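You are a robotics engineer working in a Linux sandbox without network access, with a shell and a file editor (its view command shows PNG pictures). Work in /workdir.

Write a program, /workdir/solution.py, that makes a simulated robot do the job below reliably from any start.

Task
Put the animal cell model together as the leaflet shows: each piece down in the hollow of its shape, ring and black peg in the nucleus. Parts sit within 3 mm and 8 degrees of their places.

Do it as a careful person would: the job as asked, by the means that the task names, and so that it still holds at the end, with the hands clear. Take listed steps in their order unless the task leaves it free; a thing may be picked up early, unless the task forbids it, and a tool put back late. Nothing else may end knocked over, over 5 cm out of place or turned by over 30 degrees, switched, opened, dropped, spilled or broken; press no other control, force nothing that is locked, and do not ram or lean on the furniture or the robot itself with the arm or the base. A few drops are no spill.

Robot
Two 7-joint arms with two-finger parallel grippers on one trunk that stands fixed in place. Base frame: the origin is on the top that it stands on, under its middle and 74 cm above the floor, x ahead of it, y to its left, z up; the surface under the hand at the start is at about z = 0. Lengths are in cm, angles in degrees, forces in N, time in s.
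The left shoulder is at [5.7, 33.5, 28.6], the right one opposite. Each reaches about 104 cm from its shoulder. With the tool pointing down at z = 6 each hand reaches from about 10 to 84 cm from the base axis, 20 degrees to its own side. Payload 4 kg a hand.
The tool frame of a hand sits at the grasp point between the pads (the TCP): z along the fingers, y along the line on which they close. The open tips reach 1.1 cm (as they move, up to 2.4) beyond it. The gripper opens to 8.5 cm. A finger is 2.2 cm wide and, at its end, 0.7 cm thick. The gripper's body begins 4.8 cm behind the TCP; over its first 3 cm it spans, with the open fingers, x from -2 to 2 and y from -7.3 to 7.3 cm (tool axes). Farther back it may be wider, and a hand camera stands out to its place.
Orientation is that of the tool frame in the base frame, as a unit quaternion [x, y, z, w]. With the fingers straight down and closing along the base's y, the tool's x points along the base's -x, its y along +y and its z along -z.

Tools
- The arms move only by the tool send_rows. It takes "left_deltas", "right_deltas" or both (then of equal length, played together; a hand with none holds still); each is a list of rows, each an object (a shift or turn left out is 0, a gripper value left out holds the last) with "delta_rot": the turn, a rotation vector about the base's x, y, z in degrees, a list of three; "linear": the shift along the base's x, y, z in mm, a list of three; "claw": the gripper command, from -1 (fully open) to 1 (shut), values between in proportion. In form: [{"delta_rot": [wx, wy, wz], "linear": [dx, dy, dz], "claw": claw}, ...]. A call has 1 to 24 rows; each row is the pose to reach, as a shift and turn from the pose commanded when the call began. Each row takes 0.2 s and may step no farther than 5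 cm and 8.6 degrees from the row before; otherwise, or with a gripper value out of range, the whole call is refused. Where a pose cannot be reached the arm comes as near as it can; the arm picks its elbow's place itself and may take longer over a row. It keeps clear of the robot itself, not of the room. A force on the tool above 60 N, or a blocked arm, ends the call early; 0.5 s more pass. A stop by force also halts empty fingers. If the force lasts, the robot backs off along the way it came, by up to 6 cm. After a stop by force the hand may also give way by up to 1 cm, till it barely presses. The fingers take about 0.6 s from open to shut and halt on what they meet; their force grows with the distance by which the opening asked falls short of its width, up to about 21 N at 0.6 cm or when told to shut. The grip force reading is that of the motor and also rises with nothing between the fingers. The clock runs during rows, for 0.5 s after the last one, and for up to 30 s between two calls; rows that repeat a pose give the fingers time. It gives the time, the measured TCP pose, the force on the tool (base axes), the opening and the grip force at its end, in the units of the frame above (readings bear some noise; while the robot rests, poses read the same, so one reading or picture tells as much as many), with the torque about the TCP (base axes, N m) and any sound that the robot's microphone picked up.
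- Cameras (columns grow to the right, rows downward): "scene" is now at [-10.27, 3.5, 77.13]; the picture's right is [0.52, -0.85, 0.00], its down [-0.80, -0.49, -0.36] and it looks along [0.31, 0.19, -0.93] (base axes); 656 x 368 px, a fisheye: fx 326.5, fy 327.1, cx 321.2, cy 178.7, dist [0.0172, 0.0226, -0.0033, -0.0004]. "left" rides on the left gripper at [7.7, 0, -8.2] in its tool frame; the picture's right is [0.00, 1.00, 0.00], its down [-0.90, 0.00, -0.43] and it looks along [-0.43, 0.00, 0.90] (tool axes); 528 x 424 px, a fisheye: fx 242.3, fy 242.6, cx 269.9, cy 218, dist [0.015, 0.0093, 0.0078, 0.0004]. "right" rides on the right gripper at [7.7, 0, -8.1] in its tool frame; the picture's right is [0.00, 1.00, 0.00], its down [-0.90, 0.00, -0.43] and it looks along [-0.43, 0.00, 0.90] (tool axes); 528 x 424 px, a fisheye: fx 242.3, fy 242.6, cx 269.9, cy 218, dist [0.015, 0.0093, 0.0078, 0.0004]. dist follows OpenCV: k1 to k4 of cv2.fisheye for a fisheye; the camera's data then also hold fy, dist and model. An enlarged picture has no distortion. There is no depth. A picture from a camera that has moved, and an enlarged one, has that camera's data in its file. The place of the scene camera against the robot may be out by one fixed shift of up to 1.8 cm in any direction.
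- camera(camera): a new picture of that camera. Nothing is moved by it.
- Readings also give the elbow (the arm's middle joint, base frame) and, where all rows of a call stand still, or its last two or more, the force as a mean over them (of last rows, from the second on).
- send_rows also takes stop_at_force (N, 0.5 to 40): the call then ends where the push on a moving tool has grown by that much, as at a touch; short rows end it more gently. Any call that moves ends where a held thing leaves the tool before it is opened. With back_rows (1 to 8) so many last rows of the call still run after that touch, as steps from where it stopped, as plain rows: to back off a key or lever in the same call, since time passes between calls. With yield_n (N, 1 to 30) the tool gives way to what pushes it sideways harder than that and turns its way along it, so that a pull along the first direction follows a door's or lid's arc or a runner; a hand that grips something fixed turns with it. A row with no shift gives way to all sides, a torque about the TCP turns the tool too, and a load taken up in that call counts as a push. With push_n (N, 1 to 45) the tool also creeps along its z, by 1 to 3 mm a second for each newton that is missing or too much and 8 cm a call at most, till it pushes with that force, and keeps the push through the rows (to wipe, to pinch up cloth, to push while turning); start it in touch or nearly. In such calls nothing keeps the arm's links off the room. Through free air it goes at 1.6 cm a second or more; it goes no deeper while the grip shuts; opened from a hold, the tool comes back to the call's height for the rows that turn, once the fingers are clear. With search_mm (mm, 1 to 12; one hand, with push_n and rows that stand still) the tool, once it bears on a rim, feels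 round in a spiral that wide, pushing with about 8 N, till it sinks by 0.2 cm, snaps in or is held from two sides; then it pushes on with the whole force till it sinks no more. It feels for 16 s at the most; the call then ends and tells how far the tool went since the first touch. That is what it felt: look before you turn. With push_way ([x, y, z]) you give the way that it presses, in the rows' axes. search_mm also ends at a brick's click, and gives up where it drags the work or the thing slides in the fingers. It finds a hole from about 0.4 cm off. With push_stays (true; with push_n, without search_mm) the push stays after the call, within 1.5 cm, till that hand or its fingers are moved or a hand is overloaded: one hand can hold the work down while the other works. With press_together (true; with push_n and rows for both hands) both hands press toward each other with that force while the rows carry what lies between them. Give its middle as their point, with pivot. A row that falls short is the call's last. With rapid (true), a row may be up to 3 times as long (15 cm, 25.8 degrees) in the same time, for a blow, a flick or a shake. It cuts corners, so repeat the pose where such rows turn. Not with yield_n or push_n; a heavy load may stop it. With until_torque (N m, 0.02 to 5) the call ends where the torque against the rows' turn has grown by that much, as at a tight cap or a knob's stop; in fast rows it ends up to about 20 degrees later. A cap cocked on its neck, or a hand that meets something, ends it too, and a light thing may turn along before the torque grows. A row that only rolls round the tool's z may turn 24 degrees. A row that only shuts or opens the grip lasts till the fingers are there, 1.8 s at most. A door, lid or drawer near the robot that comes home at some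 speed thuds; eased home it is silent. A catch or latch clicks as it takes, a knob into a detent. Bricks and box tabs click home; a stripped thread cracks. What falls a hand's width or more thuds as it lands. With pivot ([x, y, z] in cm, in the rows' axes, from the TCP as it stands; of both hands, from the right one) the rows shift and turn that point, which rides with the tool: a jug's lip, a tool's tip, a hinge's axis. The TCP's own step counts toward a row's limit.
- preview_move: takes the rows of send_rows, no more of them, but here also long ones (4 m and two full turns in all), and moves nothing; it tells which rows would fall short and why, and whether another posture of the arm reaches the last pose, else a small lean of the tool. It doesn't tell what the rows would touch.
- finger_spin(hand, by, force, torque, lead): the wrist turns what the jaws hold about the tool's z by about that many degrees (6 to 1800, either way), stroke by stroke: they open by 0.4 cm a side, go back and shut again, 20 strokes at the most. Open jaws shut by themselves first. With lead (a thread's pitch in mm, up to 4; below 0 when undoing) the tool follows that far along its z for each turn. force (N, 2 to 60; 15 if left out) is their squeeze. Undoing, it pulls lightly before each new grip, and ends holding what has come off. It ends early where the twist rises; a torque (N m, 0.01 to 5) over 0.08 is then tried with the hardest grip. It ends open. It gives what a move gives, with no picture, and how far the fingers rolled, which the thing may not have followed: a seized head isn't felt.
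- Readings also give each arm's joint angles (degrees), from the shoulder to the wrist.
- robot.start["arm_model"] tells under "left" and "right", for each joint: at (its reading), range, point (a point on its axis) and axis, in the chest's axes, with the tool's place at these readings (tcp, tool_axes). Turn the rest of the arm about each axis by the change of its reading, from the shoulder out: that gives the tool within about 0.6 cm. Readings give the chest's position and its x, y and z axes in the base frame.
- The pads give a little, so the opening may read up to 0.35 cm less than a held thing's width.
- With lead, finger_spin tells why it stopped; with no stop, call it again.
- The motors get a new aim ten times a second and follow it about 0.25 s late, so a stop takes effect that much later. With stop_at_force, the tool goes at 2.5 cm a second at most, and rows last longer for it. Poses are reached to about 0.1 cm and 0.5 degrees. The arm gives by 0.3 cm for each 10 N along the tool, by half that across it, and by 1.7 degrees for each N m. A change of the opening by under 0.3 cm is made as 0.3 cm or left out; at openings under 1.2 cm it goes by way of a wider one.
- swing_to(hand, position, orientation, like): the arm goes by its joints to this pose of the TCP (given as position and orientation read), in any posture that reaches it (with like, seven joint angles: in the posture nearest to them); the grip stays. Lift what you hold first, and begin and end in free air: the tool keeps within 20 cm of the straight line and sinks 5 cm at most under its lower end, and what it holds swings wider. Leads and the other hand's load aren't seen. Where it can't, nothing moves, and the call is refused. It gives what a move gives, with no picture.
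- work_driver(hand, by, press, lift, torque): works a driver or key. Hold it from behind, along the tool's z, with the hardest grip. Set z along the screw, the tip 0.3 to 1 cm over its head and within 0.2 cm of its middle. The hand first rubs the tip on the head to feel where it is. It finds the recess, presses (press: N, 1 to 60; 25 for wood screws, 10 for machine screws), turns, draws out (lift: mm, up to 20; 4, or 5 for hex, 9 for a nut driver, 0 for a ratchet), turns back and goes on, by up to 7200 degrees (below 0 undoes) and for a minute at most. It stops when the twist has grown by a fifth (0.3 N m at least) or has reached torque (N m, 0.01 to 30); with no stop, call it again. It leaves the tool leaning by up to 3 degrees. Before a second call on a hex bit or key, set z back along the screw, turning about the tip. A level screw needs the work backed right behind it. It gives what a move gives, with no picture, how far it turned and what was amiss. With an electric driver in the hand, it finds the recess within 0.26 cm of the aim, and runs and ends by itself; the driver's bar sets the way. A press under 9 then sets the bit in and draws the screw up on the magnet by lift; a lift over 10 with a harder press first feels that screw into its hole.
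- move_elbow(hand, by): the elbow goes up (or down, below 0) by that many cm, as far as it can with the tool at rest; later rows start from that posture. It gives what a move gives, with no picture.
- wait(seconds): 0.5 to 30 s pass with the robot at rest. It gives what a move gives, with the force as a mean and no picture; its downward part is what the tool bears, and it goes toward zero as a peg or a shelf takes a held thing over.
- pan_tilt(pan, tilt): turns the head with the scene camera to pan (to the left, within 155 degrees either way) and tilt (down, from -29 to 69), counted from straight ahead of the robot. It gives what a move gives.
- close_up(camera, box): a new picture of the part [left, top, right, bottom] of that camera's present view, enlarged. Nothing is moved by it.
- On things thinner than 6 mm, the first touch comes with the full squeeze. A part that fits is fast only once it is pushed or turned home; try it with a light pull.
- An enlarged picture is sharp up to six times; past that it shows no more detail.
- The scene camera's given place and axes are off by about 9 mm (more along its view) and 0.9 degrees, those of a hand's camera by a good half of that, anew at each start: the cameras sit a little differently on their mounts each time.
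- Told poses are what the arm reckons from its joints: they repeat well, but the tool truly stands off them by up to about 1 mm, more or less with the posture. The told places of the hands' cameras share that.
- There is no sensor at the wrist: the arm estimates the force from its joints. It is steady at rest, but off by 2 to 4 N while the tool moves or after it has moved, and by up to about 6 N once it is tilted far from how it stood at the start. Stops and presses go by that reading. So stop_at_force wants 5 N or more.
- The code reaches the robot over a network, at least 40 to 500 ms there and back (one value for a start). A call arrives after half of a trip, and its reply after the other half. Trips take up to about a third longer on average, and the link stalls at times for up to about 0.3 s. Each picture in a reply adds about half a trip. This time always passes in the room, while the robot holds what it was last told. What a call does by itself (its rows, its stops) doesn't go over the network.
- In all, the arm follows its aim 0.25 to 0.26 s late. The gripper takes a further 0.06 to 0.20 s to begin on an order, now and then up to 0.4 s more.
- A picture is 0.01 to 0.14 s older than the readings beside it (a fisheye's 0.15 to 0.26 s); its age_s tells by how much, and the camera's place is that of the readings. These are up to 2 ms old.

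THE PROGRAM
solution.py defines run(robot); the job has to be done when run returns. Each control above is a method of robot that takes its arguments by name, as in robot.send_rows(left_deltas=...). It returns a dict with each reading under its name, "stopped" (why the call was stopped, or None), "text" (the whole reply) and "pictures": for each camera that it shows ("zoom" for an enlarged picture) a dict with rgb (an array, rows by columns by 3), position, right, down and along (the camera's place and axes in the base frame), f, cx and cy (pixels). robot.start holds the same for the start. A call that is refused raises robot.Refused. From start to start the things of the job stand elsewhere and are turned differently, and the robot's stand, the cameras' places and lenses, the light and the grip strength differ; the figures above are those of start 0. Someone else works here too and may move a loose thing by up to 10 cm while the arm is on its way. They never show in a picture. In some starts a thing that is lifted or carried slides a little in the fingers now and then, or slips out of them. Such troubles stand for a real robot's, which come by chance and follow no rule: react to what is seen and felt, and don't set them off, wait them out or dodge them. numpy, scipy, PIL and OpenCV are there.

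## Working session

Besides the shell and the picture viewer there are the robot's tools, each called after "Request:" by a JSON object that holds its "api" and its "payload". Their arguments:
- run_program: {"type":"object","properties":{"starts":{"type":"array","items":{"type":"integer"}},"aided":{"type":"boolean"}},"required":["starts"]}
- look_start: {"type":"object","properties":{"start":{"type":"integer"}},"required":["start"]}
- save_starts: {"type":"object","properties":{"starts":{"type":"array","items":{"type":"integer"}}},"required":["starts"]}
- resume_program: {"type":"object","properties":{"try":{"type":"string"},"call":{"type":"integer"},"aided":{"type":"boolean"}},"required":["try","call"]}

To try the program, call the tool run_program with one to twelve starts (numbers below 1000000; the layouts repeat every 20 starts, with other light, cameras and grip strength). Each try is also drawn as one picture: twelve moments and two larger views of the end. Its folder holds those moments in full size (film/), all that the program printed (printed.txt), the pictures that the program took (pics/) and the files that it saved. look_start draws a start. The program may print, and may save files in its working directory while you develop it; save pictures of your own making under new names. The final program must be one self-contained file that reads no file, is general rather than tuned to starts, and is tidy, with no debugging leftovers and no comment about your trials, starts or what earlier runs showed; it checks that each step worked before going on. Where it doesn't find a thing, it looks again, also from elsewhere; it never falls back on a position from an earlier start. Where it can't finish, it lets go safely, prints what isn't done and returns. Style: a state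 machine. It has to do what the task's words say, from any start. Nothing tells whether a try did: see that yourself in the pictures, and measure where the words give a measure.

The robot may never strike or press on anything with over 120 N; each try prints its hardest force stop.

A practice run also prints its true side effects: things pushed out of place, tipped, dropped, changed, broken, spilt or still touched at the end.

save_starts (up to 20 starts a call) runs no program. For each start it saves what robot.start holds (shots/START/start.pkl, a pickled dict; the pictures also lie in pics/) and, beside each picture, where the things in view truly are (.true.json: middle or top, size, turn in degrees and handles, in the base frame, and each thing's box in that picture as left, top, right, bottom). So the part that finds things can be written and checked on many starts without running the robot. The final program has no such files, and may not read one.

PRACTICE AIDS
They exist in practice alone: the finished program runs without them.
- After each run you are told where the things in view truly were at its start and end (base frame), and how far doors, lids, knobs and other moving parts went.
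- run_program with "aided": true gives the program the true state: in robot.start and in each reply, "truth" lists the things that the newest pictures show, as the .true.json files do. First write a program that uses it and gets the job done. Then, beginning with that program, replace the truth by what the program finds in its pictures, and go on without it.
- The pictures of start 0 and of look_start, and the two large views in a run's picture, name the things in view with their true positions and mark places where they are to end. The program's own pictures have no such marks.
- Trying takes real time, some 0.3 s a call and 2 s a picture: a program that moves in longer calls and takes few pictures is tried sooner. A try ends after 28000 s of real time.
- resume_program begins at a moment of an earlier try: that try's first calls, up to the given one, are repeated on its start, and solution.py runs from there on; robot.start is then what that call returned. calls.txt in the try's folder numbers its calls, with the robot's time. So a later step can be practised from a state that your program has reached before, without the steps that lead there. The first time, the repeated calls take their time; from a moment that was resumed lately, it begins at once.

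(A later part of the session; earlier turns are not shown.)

```bash
cd /workdir && cat src/c_view.py src/d_pieces.py
```

```text
# ---------------------------------------------------------------------------------------------
# Pictures
# ---------------------------------------------------------------------------------------------

def camera_pose(picture):
    axes = np.array([picture["right"], picture["down"], picture["along"]], float).T
    return make_pose(Rotation.from_matrix(axes).as_matrix(), picture["position"])


def ramp(value, low, high):
    """0 at low, 1 at high, linear between."""
    return np.clip((value - low) / (high - low), 0, 1)


def sample(image, pixels, interpolation=cv2.INTER_LINEAR):
    pixels = np.asarray(pixels, np.float32)
    flat = pixels.reshape(-1, 2)
    padded = np.resize(flat, (-(-len(flat) // 256), 256, 2))
    values = cv2.remap(image, padded, None, interpolation, borderMode=cv2.BORDER_REPLICATE)
    return values.reshape(-1, *image.shape[2:])[:len(flat)].reshape(pixels.shape[:-1] + image.shape[2:])


def disc(diameter):
    return cv2.getStructuringElement(cv2.MORPH_ELLIPSE, (int(diameter) | 1,) * 2)


@dataclass
class Camera:
    """What calibration finds: the correction of a camera's told pose, and the gains that undo its cast."""
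    correction: np.ndarray = field(default_factory=lambda: np.eye(4))
    gains: np.ndarray = field(default_factory=lambda: np.ones(3, np.float32))


class View:
    """An enlarged picture from a hand's camera, with the camera's and the hand's pose."""

    def __init__(self, picture, camera, tool, opening):
        self.picture, self.gains = picture, camera.gains
        self.rgb = np.asarray(picture["rgb"])
        self.focal, self.centre = picture["f"], np.array([picture["cx"], picture["cy"]])
        self.size = np.array(self.rgb.shape[1::-1])
        self.told = camera_pose(picture)
        self.pose = self.told @ camera.correction
        self.tool, self.opening = tool, opening
        self.maps, self.patches = {}, {}

    def through(self, camera):
        """The same picture under another calibration."""
        return View(self.picture, camera, self.tool, self.opening)

    @property
    def eye(self):
        return self.pose[:3, 3]

    def project(self, points):
        local = (points - self.eye) @ self.pose[:3, :3]
        return local[..., :2] / np.maximum(local[..., 2:], 0.1) * self.focal + self.centre

    def rays(self, pixels):
        flat = (np.asarray(pixels, float) - self.centre) / self.focal
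        return unit(np.concatenate([flat, np.ones_like(flat[..., :1])], -1) @ self.pose[:3, :3].T)

    def on_level(self, pixels, z):
        rays = self.rays(pixels)
        return self.eye + rays * (z - self.eye[2]) / np.minimum(rays[..., 2:], -0.01)

    def scale(self, point):
        """Pixels per cm at this point."""
        return self.focal / max((point - self.eye) @ self.pose[:3, 2], 1.0)

    def shows(self, points, border=3, margin=0.1):
        """Which points lie in the picture and are not behind the hand."""
        pixels = self.project(points)
        inside = ((pixels > border) & (pixels < self.size - 1 - border)).all(-1)
        to_tool = inverse(self.tool)
        inside[inside] = ~Gripper.hides(apply(to_tool, self.eye), apply(to_tool, points[inside]),
                                        self.opening, margin)
        return inside

    @cached_property
    def smooth(self):
        image = cv2.GaussianBlur(self.rgb.astype(np.float32), (0, 0), 1.0)
        return image * (1 + (self.gains - 1) * ramp(image.min(2, keepdims=True), 255, 225))

    @cached_property
    def logarithm(self):
        return np.log(self.smooth + 15)

    @cached_property
    def hsv(self):
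        return np.moveaxis(cv2.cvtColor(cv2.GaussianBlur(self.smooth, (0, 0), 0.8) + 1, cv2.COLOR_RGB2HSV), -1, 0)

    @cached_property
    def greenness(self):
        """About 0.01 on a board and 0.12 on the table."""
        r, g, b = np.moveaxis(cv2.GaussianBlur(self.smooth, (0, 0), 1.5) + 4, -1, 0)
        return 1 - (0.6 * r + 0.4 * b) / g

    @cached_property
    def middle_scale(self):
        return self.scale(self.on_level(self.size / 2, 2.0))

    def likeness(self, kind):
        """For each pixel, how much its colour is that of this kind of piece, from 0 to 1."""
        if kind not in self.maps:
            hue, saturation, value = self.hsv
            if kind.tint:
                low, high, outer, inner = kind.tint
                off = np.abs(wrapped(hue - (low + high) / 2)) - (high - low) / 2
                least = outer + (inner - outer) * ramp(off, 0, (low - high) / 3)
                result = ramp(off, 2, -2) * ramp(saturation, 0.8 * least, 1.2 * least)
                if kind is RING:
                    result *= ramp(saturation, 0.34, 0.28)
                if kind is PEG:
                    result *= ramp(saturation, 0.4, 0.32) * ramp(value / np.median(value), 1.15, 0.95)
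            else:
                grey = ramp(self.greenness, 0.095, 0.065) * ramp(saturation, 0.2, 0.15)
                grey *= 1 - ramp(self.greenness, -0.03, -0.06) * (hue > 200)
                light = value / np.where(saturation > 0.22, 1.9, 1 - 0.32 * grey)
                small = cv2.resize(light, None, fx=4 / self.middle_scale, fy=4 / self.middle_scale)
                around = cv2.medianBlur(np.clip(small / 1.5, 0, 255).astype(np.uint8), 37) * 1.5
                result = grey * ramp(light / cv2.resize(around + 1, light.shape[::-1]), 1.15, 1.55)
            self.maps[kind] = (result * self.open_area).astype(np.float32)
        return self.maps[kind]

    def cover(self, solid, pose):
        """The pixels that a piece at this pose covers."""
        area = np.zeros(self.size[::-1], np.uint8)
        for z in np.linspace(-1, 1, 14) * (solid.height / 2 - 0.08):
            cv2.fillPoly(area, [self.project(apply(pose, at_height(solid.outline.points, z))).astype(np.int32)], 1)
        return cv2.morphologyEx(area, cv2.MORPH_CLOSE, disc(0.25 * self.middle_scale))

    def hull_of(self, points):
        """The pixels that a convex thing covers, given by points on it."""
        area = np.zeros(self.size[::-1], np.uint8)
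        points = points[(points - self.eye) @ self.pose[:3, 2] > 1]
        if len(points) > 2:
            cv2.fillConvexPoly(area, cv2.convexHull(self.project(points).astype(np.int32)), 1)
        return area

    def grown(self, area, by):
        return cv2.dilate(area, disc(2 * by * self.middle_scale))

    @cached_property
    def open_area(self):
        """The pixels that the hand leaves free."""
        boxes = np.vstack([Gripper.finger_boxes(self.opening), Gripper.PALM_BOXES[:1]])
        return sum(self.hull_of(apply(self.tool, box_points(low - 0.15, high + 0.15, 2.0))) for low, high in boxes) == 0

    @cached_property
    def cream(self):
        """The pixels that have the colour of the body's top."""
        r, g, b = np.moveaxis(self.smooth + 4, -1, 0)
        tinted = (g > 0.77 * r) & (g < 1.02 * r) & (b > 0.5 * g) & (b < 0.94 * g) & (g > 60)
        window = int(np.clip(3 * self.middle_scale, 9, 201)) | 1
        brightest = cv2.dilate(np.where(tinted, g, 0), np.ones((window, window), np.uint8))
        return tinted & (g > 0.66 * brightest)


def hidden(view, points, solids, reach=6.0):
    """Which points are behind one of the solids, given as (solid, pose)."""
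    rays = points[:, None] + unit(view.eye - points)[:, None] * np.arange(0.15, reach, 0.3)[:, None]
    result = np.zeros(len(points), bool)
    for solid, pose in solids:
        near = np.linalg.norm(points - pose[:3, 3], axis=1) < reach + solid.radius
        if near.any():
            result[near] |= solid.distance(apply(inverse(pose), rays[near])).min(1) < -0.02
    return result


def image_motion(view, points, normals, about):
    """How far points move along normals in the picture (px) for a step of nudged() about a centre."""
    local = (points - view.eye) @ view.pose[:3, :3]
    gradient = np.c_[normals, -(normals * local[:, :2]).sum(1) / local[:, 2]] * view.focal / local[:, 2:]
    gradient = gradient @ view.pose[:3, :3].T
    return np.c_[gradient, np.cross(points - about, gradient)]


def profiles(image, pixels, normals, reach, width=2):
    """Samples along the normals from -reach to reach px, each a mean along the edge."""
    steps, across = np.arange(-reach, reach + 1), np.arange(-width, width + 1) * 1.5
    tangents = normals[:, ::-1] * (-1, 1)
    places = (pixels[:, None, None] + normals[:, None, None] * steps[:, None, None]
              + tangents[:, None, None] * across[:, None])
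    return sample(image, places).mean(2)


def peak_of(values, allowed=True):
    """For each row, the column of its highest allowed value, to a fraction."""
    k = np.clip(np.where(allowed, values, -np.inf).argmax(1), 1, values.shape[1] - 2)
    before, at, after = (values[np.arange(len(k)), k + d] for d in (-1, 0, 1))
    return k + np.clip(0.5 * (after - before) / np.maximum(2 * at - before - after, 1e-9), -0.5, 0.5)


# ---------------------------------------------------------------------------------------------
# Finding the body, and calibrating a hand's camera on it
# ---------------------------------------------------------------------------------------------

LIP_BLUR = 0.5  # px by which blur draws a hollow's thin lip toward its dark inside


def search_body(view, cell=0.4):
    """The body's rough pose, by matching its top with the cream in the picture."""
    low, count = np.array([-14.0, -50.0]), (220, 260)
    grid = np.dstack(np.meshgrid(*(np.arange(n) for n in count))) * cell + low
    pixels = view.project(np.dstack([grid, np.full(grid.shape[:2], Body.TOP)]))
    evidence = np.where(view.open_area, np.where(view.cream, 1, -1), 0).astype(np.float32)
    evidence = cv2.remap(cv2.blur(evidence, (3, 3)), pixels.astype(np.float32), None, cv2.INTER_LINEAR)
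    half = int(17.5 / cell)
    patch = np.dstack(np.meshgrid(*[np.arange(-half, half + 1) * cell] * 2))
    best = (-np.inf, None)
    for yaw in range(0, 360, 3):
        local = patch @ turn(Z_AXIS, yaw)[:2, :2]
        edge = BODY.plate.distance(local)
        template = np.where(edge < 0, np.where(BODY.from_hollows(local) < Body.LIP, -1.5, 1), -1.0 * (edge < 2))
        scores = cv2.matchTemplate(evidence, template.astype(np.float32), cv2.TM_CCORR)
        _, score, _, corner = cv2.minMaxLoc(scores)
        if score > best[0]:
            best = (score, flat_pose(*((np.array(corner) + half) * cell + low), 0, yaw))
    return best[1]


def body_edges(view, pose, reach, solids=()):
    """Where the cream top ends, near the edges expected at this pose.

    Returns the model's points, the normals in the picture, the pixels found, and how many were sought.
    """
    points = apply(pose, BODY.edge_points)
    outward = BODY.edge_outward @ pose[:3, :3].T
    index = np.flatnonzero(view.shows(points - 0.2 * outward, 6, 0.25) & view.shows(points, 6, 0.25))
    index = index[~hidden(view, points[index] - 0.2 * outward[index], solids)]
    index = index[~hidden(view, points[index] + 0.05 * outward[index], solids)]
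    if not len(index):
        return np.zeros((0, 3)), np.zeros((0, 2)), np.zeros((0, 2)), 0
    points, outward = points[index], outward[index]
    pixels = view.project(points)
    along = unit(view.project(points + 0.01 * np.cross(Z_AXIS, outward)) - pixels)
    normals = along[:, ::-1] * (1, -1)
    normals *= np.sign((normals * (view.project(points + 0.01 * outward) - pixels)).sum(1))[:, None]
    scale = view.scale(points.mean(0))
    lead = max(4, int(0.1 * scale))
    span = int(reach * scale) + 2 + lead
    green = profiles(view.smooth[..., 1], pixels, normals, span, 1)
    cream = profiles(view.cream.astype(np.float32), pixels, normals, span, 1)
    ratio = green[:, lead:] / (green[:, :-lead] + 1)
    crossing = (ratio[:, 1:] < 0.82) & (ratio[:, :-1] >= 0.82) & (cream[:, 1:-lead] > 0.6)
    k = np.where(crossing, np.abs(np.arange(crossing.shape[1]) + lead - span), np.inf).argmin(1)
    found = crossing[np.arange(len(k)), k]
    columns = np.arange(green.shape[1]) - (k + lead)[:, None]
    offset = peak_of(-np.gradient(green, axis=1), (columns >= 0) & (columns <= 3)) - span
    offset -= LIP_BLUR * BODY.on_lip[index]
    return BODY.edge_points[index][found], normals[found], (pixels + normals * offset[:, None])[found], len(index)


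def robust_step(motion, offsets, spread, stiffness, pull=0.0, weights=1.0):
    """The step that best explains the offsets, with outliers beyond the spread weighed down."""
    step = np.zeros(motion.shape[1])
    for _ in range(6):
        weight = weights / (1 + ((offsets - motion @ step) / spread) ** 2) ** 2
        step = np.linalg.solve((motion.T * weight) @ motion + np.diag(stiffness),
                               (motion.T * weight) @ offsets + stiffness * pull)
        spread = spread * 0.9
    return step


def refine_body(views, pose, solids=(), reaches=(0.6, 0.4, 0.2, 0.1), free=(0, 1, 5)):
    """The body's pose from its edges, the share of them that fit, and their number."""
    free = list(free)
    for reach in reaches:
        motion, offsets, sought = [np.zeros((0, len(free)))], [np.zeros(0)], 0
        for view in views:
            model, normals, pixels, count = body_edges(view, pose, reach, solids)
            points = apply(pose, model)
            scale = view.scale(points.mean(0)) if len(points) else 1.0
            motion.append(image_motion(view, points, normals, pose[:3, 3])[:, free] / scale)
            offsets.append(((pixels - view.project(points)) * normals).sum(1) / scale)
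            sought += count
        motion, offsets = np.vstack(motion), np.concatenate(offsets)
        step = np.zeros(6)
        step[free] = robust_step(motion, offsets, reach, np.array([0.02] * 3 + [2.0] * 3)[free])
        pose = nudged(pose, step)
    fitting = int((np.abs(offsets - motion @ step[free]) < 0.06).sum())
    return pose, fitting / max(sought, 1), fitting


TABLE_COLOUR = np.array([0.905, 1, 0.875], np.float32)


def colour_gains(views, body):
    """The gains that give the table round the body its proper colour."""
    points = apply(body, at_height(BODY.plate.middles + 2 * BODY.plate.normals, 0))
    points = [points[view.shows(points) & ~hidden(view, points, [(BODY, body)])] for view in views]
    colours = np.vstack([sample(view.smooth, view.project(seen)) for view, seen in zip(views, points) if len(seen)]) + 1
    colours = colours / colours[:, 1:2]
    table = colours[colours[:, 0] + colours[:, 2] < 1.9]
    return TABLE_COLOUR / np.median(table, 0) if len(table) > 20 else np.ones(3, np.float32)


def calibrate(sightings):
    """A camera's calibration, the body's pose, and the error left (cm).

    A sighting is a view and the body's pose in all six freedoms as that view alone shows it.
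    """
    found = [body_edges(view, pose, 0.1)[:3] for view, pose in sightings]
    first = sightings[0][1]

    def unpack(x):
        return nudged(np.eye(4), x[:6]), flat_pose(*x[6:])

    def errors(x):
        correction, body = unpack(x)
        parts = [x[:3] * 0.3, x[3:6] * 15, [x[8] * 5]]
        for (view, _), (model, normals, pixels) in zip(sightings, found):
            local = apply(inverse(view.told @ correction) @ body, model)
            miss = local[:, :2] / local[:, 2:] * view.focal + view.centre - pixels
            parts.append(0.06 * np.arcsinh((miss * normals).sum(1) * local[:, 2] / view.focal / 0.06))
        return np.concatenate(parts)

    fit = least_squares(errors, np.r_[np.zeros(6), first[:2, 3], 0, yaw_of(first)], x_scale="jac")
    correction, body = unpack(fit.x)
    gains = colour_gains([view for view, _ in sightings], body)
    return Camera(correction, gains), body, float(np.median(np.abs(fit.fun)))


def search_leaflet(views):
    """The leaflet's pose from the lower edges of its paper, and how much of them the views bear out."""
    across, up = np.arange(-20.0, 21, 2), np.arange(1.0, 16, 1.5)

    def border(inset):
        side = np.full(len(up), Leaflet.WIDTH / 2 - inset)
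        return Leaflet.on_face(np.r_[across, side, -side], np.r_[np.full(len(across), inset + 0.35), up, up])

    papers = []
    for view in views:
        _, saturation, value = view.hsv
        table = np.median(value[view.greenness >= np.percentile(view.greenness, 85)])
        paper = ramp(view.greenness, 0.08, 0.04) * ramp(saturation, 0.32, 0.22) * ramp(value / table, 0.78, 0.95)
        papers.append(np.pad(np.where(view.open_area, paper, np.nan), 1, constant_values=np.nan).astype(np.float32))
    best = np.array([50.0, 5.0, 0.0])
    for spans, steps, inset in (((14, 22, 12), (0.8, 0.8, 3), 0.7), ((1, 1, 3), (0.2, 0.2, 0.5), 0.2)):
        grid = np.stack(np.meshgrid(*(np.arange(-a, a + 0.01, b) for a, b in zip(spans, steps))), -1).reshape(-1, 3) + best
        turns = Rotation.from_rotvec(np.radians(grid[:, 2:]) * Z_AXIS).as_matrix().transpose(0, 2, 1)
        inner, outer = (border(d) @ turns + at_height(grid[:, :2], 0)[:, None] for d in (inset, -inset))
        steps = np.array([sample(paper, view.project(inner) + 1) - sample(paper, view.project(outer) + 1)
                          for view, paper in zip(views, papers)])
        k = np.nansum(steps, (0, 2)).argmax()
        best, share = grid[k], np.nan_to_num(steps[:, k]).max(0).mean()
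    return flat_pose(*best[:2], 0, best[2]), float(share)


# ---------------------------------------------------------------------------------------------
# Finding the pieces
# ---------------------------------------------------------------------------------------------

@dataclass(eq=False)
class Blob:
    """A patch in a view that has the colour and about the size of a kind of piece.

    whole: neither the hand nor the picture's border cuts it. weight: how much it looks like the piece.
    """
    kind: Kind
    view: View
    contour: np.ndarray
    whole: bool
    weight: float = 1.0

    @property
    def middle(self):
        return (self.contour.min(0) + self.contour.max(0)) / 2

    def misses(self, point):
        """How far from a point the line of sight to the blob passes."""
        return float(np.linalg.norm(np.cross(self.view.rays(self.middle), point - self.view.eye)))


def patch_mask(view, kind):
    """The pixels of a kind's colour, with its marks filled in and thin things left out."""
    if kind not in view.patches:
        mask = (view.likeness(kind) > 0.5).astype(np.uint8)
        mask = cv2.morphologyEx(mask, cv2.MORPH_CLOSE, disc((0.3 if kind.marked else 0.08) * view.middle_scale))
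        if kind.marked:
            cv2.fillPoly(mask, [contour for contour in cv2.findContours(mask, cv2.RETR_EXTERNAL, cv2.CHAIN_APPROX_SIMPLE)[0]
                                if cv2.contourArea(contour) < 60 * view.middle_scale ** 2], 1)
        view.patches[kind] = cv2.morphologyEx(mask, cv2.MORPH_OPEN, disc(0.35 * view.middle_scale))
    return view.patches[kind]


def blobs_in(view, kind, masked):
    """The blobs of a kind in a view, apart from the masked pixels."""
    mask = cv2.morphologyEx(patch_mask(view, kind) & ~masked, cv2.MORPH_OPEN, disc(0.35 * view.middle_scale))
    solid, blobs = kind.solid, []
    face = cv2.contourArea(solid.outline.points.astype(np.float32))
    inner = cv2.erode(view.open_area.astype(np.uint8), disc(5), borderValue=0)
    hue, saturation, _ = view.hsv
    for contour in cv2.findContours(mask, cv2.RETR_EXTERNAL, cv2.CHAIN_APPROX_NONE)[0]:
        blob = Blob(kind, view, contour[:, 0].astype(float), inner[contour[:, 0, 1], contour[:, 0, 0]].all())
        point = view.on_level(blob.middle, 2.5)
        facing = unit(point - view.eye) @ view.pose[:3, 2]
        area = cv2.contourArea(contour) * facing / view.scale(point) ** 2
        length = max(cv2.minAreaRect(contour)[1]) * facing / view.scale(point)
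        least = min(face, 2 * solid.height)
        if 0.4 * least < area < 1.4 * face + 2.5 * solid.radius * solid.height and length < 2.6 * solid.radius:
            filled = cv2.fillPoly(np.zeros_like(mask), [contour], 1)
            around = (view.grown(filled, 0.8) > filled) & view.open_area
            wooden = np.mean((hue[around] < 50) & (saturation[around] > 0.4) & ~view.cream[around]) if around.any() else 1
            blob.weight = (view.likeness(kind)[filled > 0].mean() * min(area / face, 1) * (1 if blob.whole else 0.4)
                           * ramp(wooden, 0.8, 0.2) + 0.01)
            blobs.append(blob)
    return blobs


def meeting_point(blobs):
    """The point nearest to the lines of sight to these blobs, and how far they pass from it."""
    rays = [blob.view.rays(blob.middle) for blob in blobs]
    across = [np.eye(3) - np.outer(ray, ray) for ray in rays]
    level = 0.002 * np.outer(Z_AXIS, Z_AXIS)
    point = np.linalg.solve(sum(across) + level, sum(a @ blob.view.eye for a, blob in zip(across, blobs)) + level @ (0, 0, 2))
    return point, max(np.linalg.norm(a @ (point - blob.view.eye)) for a, blob in zip(across, blobs))


@lru_cache(maxsize=None)
def postures(kind):
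    """Orientations all round, and for each its sort: 0 upright, 1 upside down, 2 on a side, 3 askew."""
    span = 360 / kind.symmetry if kind.symmetry else 1
    ups, sorts = [Z_AXIS, -Z_AXIS], [0, 1]
    for up in kind.solid.rests[np.degrees(np.arctan2(*kind.solid.rests[:, 1::-1].T)) % 360 < span]:
        if all(angle_between(up, other) > 12 for other in ups):
            ups.append(up)
            sorts.append(2)
    for lean in range(15, 180, 15):
        for bearing in np.linspace(0, span, int(span * np.sin(np.radians(lean)) / 20) + 1, endpoint=False):
            ups.append(turn(Z_AXIS, bearing) @ turn(Y_AXIS, lean) @ Z_AXIS)
            sorts.append(3)
    yaws = np.array([turn(Z_AXIS, yaw) for yaw in range(0, 360, 12)])
    return np.vstack([yaws @ shortest_turn(up, Z_AXIS) for up in ups]), np.repeat(sorts, len(yaws))


def likely_poses(blobs):
    """Rough poses whose silhouettes reach as far in each direction as the blobs do."""
    kind, ways = blobs[0].kind, oval(1, 1, 20)
    centre = meeting_point(blobs)[0]
    turns, sorts = postures(kind)
    hull = kind.solid.hull[::len(kind.solid.hull) // 130 + 1].astype(np.float32)
    points = hull @ turns.transpose(0, 2, 1).astype(np.float32) + centre
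    misses, motions = [], []
    for blob in blobs:
        view, scale = blob.view, blob.view.scale(centre)
        reach = (view.project(points).astype(np.float32) @ ways.T.astype(np.float32)).max(1)
        misses.append(((blob.contour @ ways.T).max(0) - reach) / scale)
        motions.append(image_motion(view, np.tile(centre, (len(ways), 1)), ways, centre)[:, :3] / scale)
    misses, motion = np.hstack(misses), np.vstack(motions)
    shifts = np.linalg.solve(motion.T @ motion + 0.05 * np.eye(3), motion.T @ misses.T).T
    cost = np.abs(misses - shifts @ motion.T).mean(1)
    chosen = []
    for sort, count in ((0, 3), (1, 3), (2, 4), (3, 5)):
        order = np.flatnonzero((sorts == sort) & (cost < 1.6 * cost.min() + (0.25 if sort == 0 else 0.05)))
        picked = []
        for k in order[np.argsort(cost[order])][:120]:
            pose = make_pose(turns[k], centre + shifts[k])
            if len(picked) < count and all(turn_between(kind, pose, other) > 25 for other in chosen + picked):
                picked.append(pose)
        chosen += picked
    return chosen


def turn_between(kind, a, b):
    """The angle between two poses of a piece, apart from the turns under which it stays the same."""
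    if not kind.symmetry:
        angle = angle_between(a[:3, 2], b[:3, 2])
        return min(angle, 180 - angle) if kind.reversible else angle
    relative = a[:3, :3].T @ b[:3, :3]
    spins = np.arange(kind.symmetry) * 2 * np.pi / kind.symmetry
    trace = (relative[0, 0] + relative[1, 1]) * np.cos(spins) + (relative[1, 0] - relative[0, 1]) * np.sin(spins)
    return float(np.degrees(np.arccos(np.clip((trace.max() + relative[2, 2] - 1) / 2, -1, 1))))


def piece_edges(view, kind, pose, reach, solids):
    """How far (cm) the edges found lie from those of the piece at this pose, their motion and strength.

    Also tells which of them are silhouette.
    """
    solid = kind.solid
    index, outer = solid.edges_from(apply(inverse(pose), view.eye), creases=reach < 0.1)
    points = apply(pose, solid.points[index])
    seen = view.shows(points, 4, 0.15)
    seen[seen] = ~hidden(view, points[seen], solids)
    index, outer, points = index[seen], outer[seen], points[seen]
    if not len(index):
        return np.zeros(0), np.zeros((0, 6)), np.zeros(0), np.zeros(0, bool)
    pixels, scale = view.project(points), view.scale(pose[:3, 3])
    normals = unit(view.project(points + 0.01 * solid.tangents[index] @ pose[:3, :3].T) - pixels)[:, ::-1] * (1, -1)
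    outward = view.project(points + 0.01 * (solid.face_a + solid.face_b)[index] @ pose[:3, :3].T) - pixels
    normals *= np.where((normals * outward).sum(1) < 0, -1, 1)[:, None]
    span = int(reach * scale) + 2
    change = np.gradient(profiles(view.logarithm, pixels, normals, span + 4), axis=1)[:, 4:-4]
    change = np.linalg.norm(change - change.mean(2, keepdims=True) * np.where(outer, 0.6, 0)[:, None, None], axis=2)
    likeness = profiles(view.likeness(kind), pixels, normals, span + 4)
    drop = np.clip(likeness[:, :-8] - likeness[:, 8:], 0, 1)
    strength = change * np.where(outer[:, None], (0.25 + 0.75 * drop) * (1 - 0.8 * likeness[:, 8:]), 0.5)
    nearness = np.exp(-0.5 * (np.arange(-span, span + 1) / span) ** 2)
    rough = (strength * nearness).argmax(1)
    peak = peak_of(change, np.abs(np.arange(2 * span + 1) - rough[:, None]) <= 1)
    weight = np.minimum(strength[np.arange(len(rough)), rough] / 0.012, 1) * (np.abs(rough - span) < span)
    return (peak - span) / scale, image_motion(view, points, normals, pose[:3, 3]) / scale, weight, outer


@dataclass
class Fit:
    """A piece's pose, how well the pictures bear it out (0 to 1), and how many edge points they showed."""
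    pose: np.ndarray
    quality: float
    count: int


def refine_piece(views, kind, pose, solids=(), reaches=(0.4, 0.25, 0.15, 0.08, 0.06), expected=None,
                 axes=np.eye(3), leeway=(3, 3, 3, 40, 40, 40)):
    """Fits a piece to its edges. leeway: how far it may be from the expected pose, in cm and degrees about axes."""
    expected = pose if expected is None else expected
    frame = np.kron(np.eye(2), axes)
    stiffness = (0.1 / np.r_[leeway[:3], np.radians(leeway[3:])]) ** 2
    for reach in reaches:
        offsets, motion, weights, outer = (np.concatenate(part) for part in
                                           zip(*(piece_edges(view, kind, pose, reach, solids) for view in views)))
        step = frame @ robust_step(motion @ frame, offsets, max(reach, 0.07), stiffness,
                                   difference(expected, pose) @ frame, weights * np.where(outer, 1, 0.4))
        pose = nudged(pose, step)
    if outer.sum() < 8:
        return Fit(pose, 0.0, 0)
    agreement = weights * np.exp(-((offsets - motion @ step) / 0.05) ** 2)
    return Fit(pose, float(np.average(agreement, weights=np.where(outer, 1, 0.25))), int(outer.sum()))


def shows_top(views, kind, pose, solids=()):
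    """Whether the marks agree that the piece's top is where the pose has it; None if no end is in view."""
    outline, votes = kind.solid.outline, []
    face = (np.argwhere(outline.table[::2, ::2] < -0.3)[:, ::-1] * 2 * Outline.CELL + outline.origin)
    face = face[::len(face) // 500 + 1]
    for view in views:
        facing = unit(view.eye - pose[:3, 3]) @ pose[:3, 2]
        points = apply(pose, at_height(face, np.sign(facing) * kind.solid.height / 2))
        points = points[view.shows(points) & ~hidden(view, points, solids)]
        if abs(facing) > 0.35 and len(points) > 0.7 * len(face):
            palest, usual = np.percentile(sample(np.ascontiguousarray(view.hsv[1]), view.project(points)), (1.5, 85))
            votes.append(abs(facing) * (1 if (palest < 0.62 * usual) == (facing > 0) else -1))
    return sum(votes) > 0 if votes else None


def fit_piece(blobs, solids=()):
    """The best fit of the piece that these blobs show, in whatever way it lies."""
    kind, views = blobs[0].kind, [blob.view for blob in blobs]
    rough = [refine_piece(views, kind, pose, solids, (0.45, 0.3, 0.2, 0.12)) for pose in likely_poses(blobs)]
    best, best_score = None, -np.inf
    for fit in rough:
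        if fit.quality < 0.6 * max(other.quality for other in rough):
            continue
        fit = refine_piece(views, kind, fit.pose, solids, (0.15, 0.08, 0.06))
        score = fit.quality + 0.04 * (lean_of(fit.pose) < 25)
        for blob in blobs:
            beyond = cv2.distanceTransform(1 - blob.view.cover(kind.solid, fit.pose), cv2.DIST_L2, 3)
            score -= 0.5 * np.mean(sample(beyond, blob.contour) > 0.15 * blob.view.middle_scale) / len(blobs)
        if kind.marked:
            score += {True: 0.1, None: 0, False: -0.15}[shows_top(views, kind, fit.pose, solids)]
        if score > best_score:
            best, best_score = fit, score
    if kind.reversible and best.pose[2, 2] < 0:
        best.pose = best.pose @ make_pose(turn(X_AXIS, 180))
    if lean_of(best.pose) < 9:
        upright = make_pose(shortest_turn(best.pose[:3, 2], Z_AXIS) @ best.pose[:3, :3], best.pose[:3, 3])
        fit = refine_piece(views, kind, upright, solids, (0.15, 0.08, 0.06), leeway=(3, 3, 3, 0.1, 0.1, 40))
        if fit.quality > best.quality - 0.05:
            return fit
    return best
```

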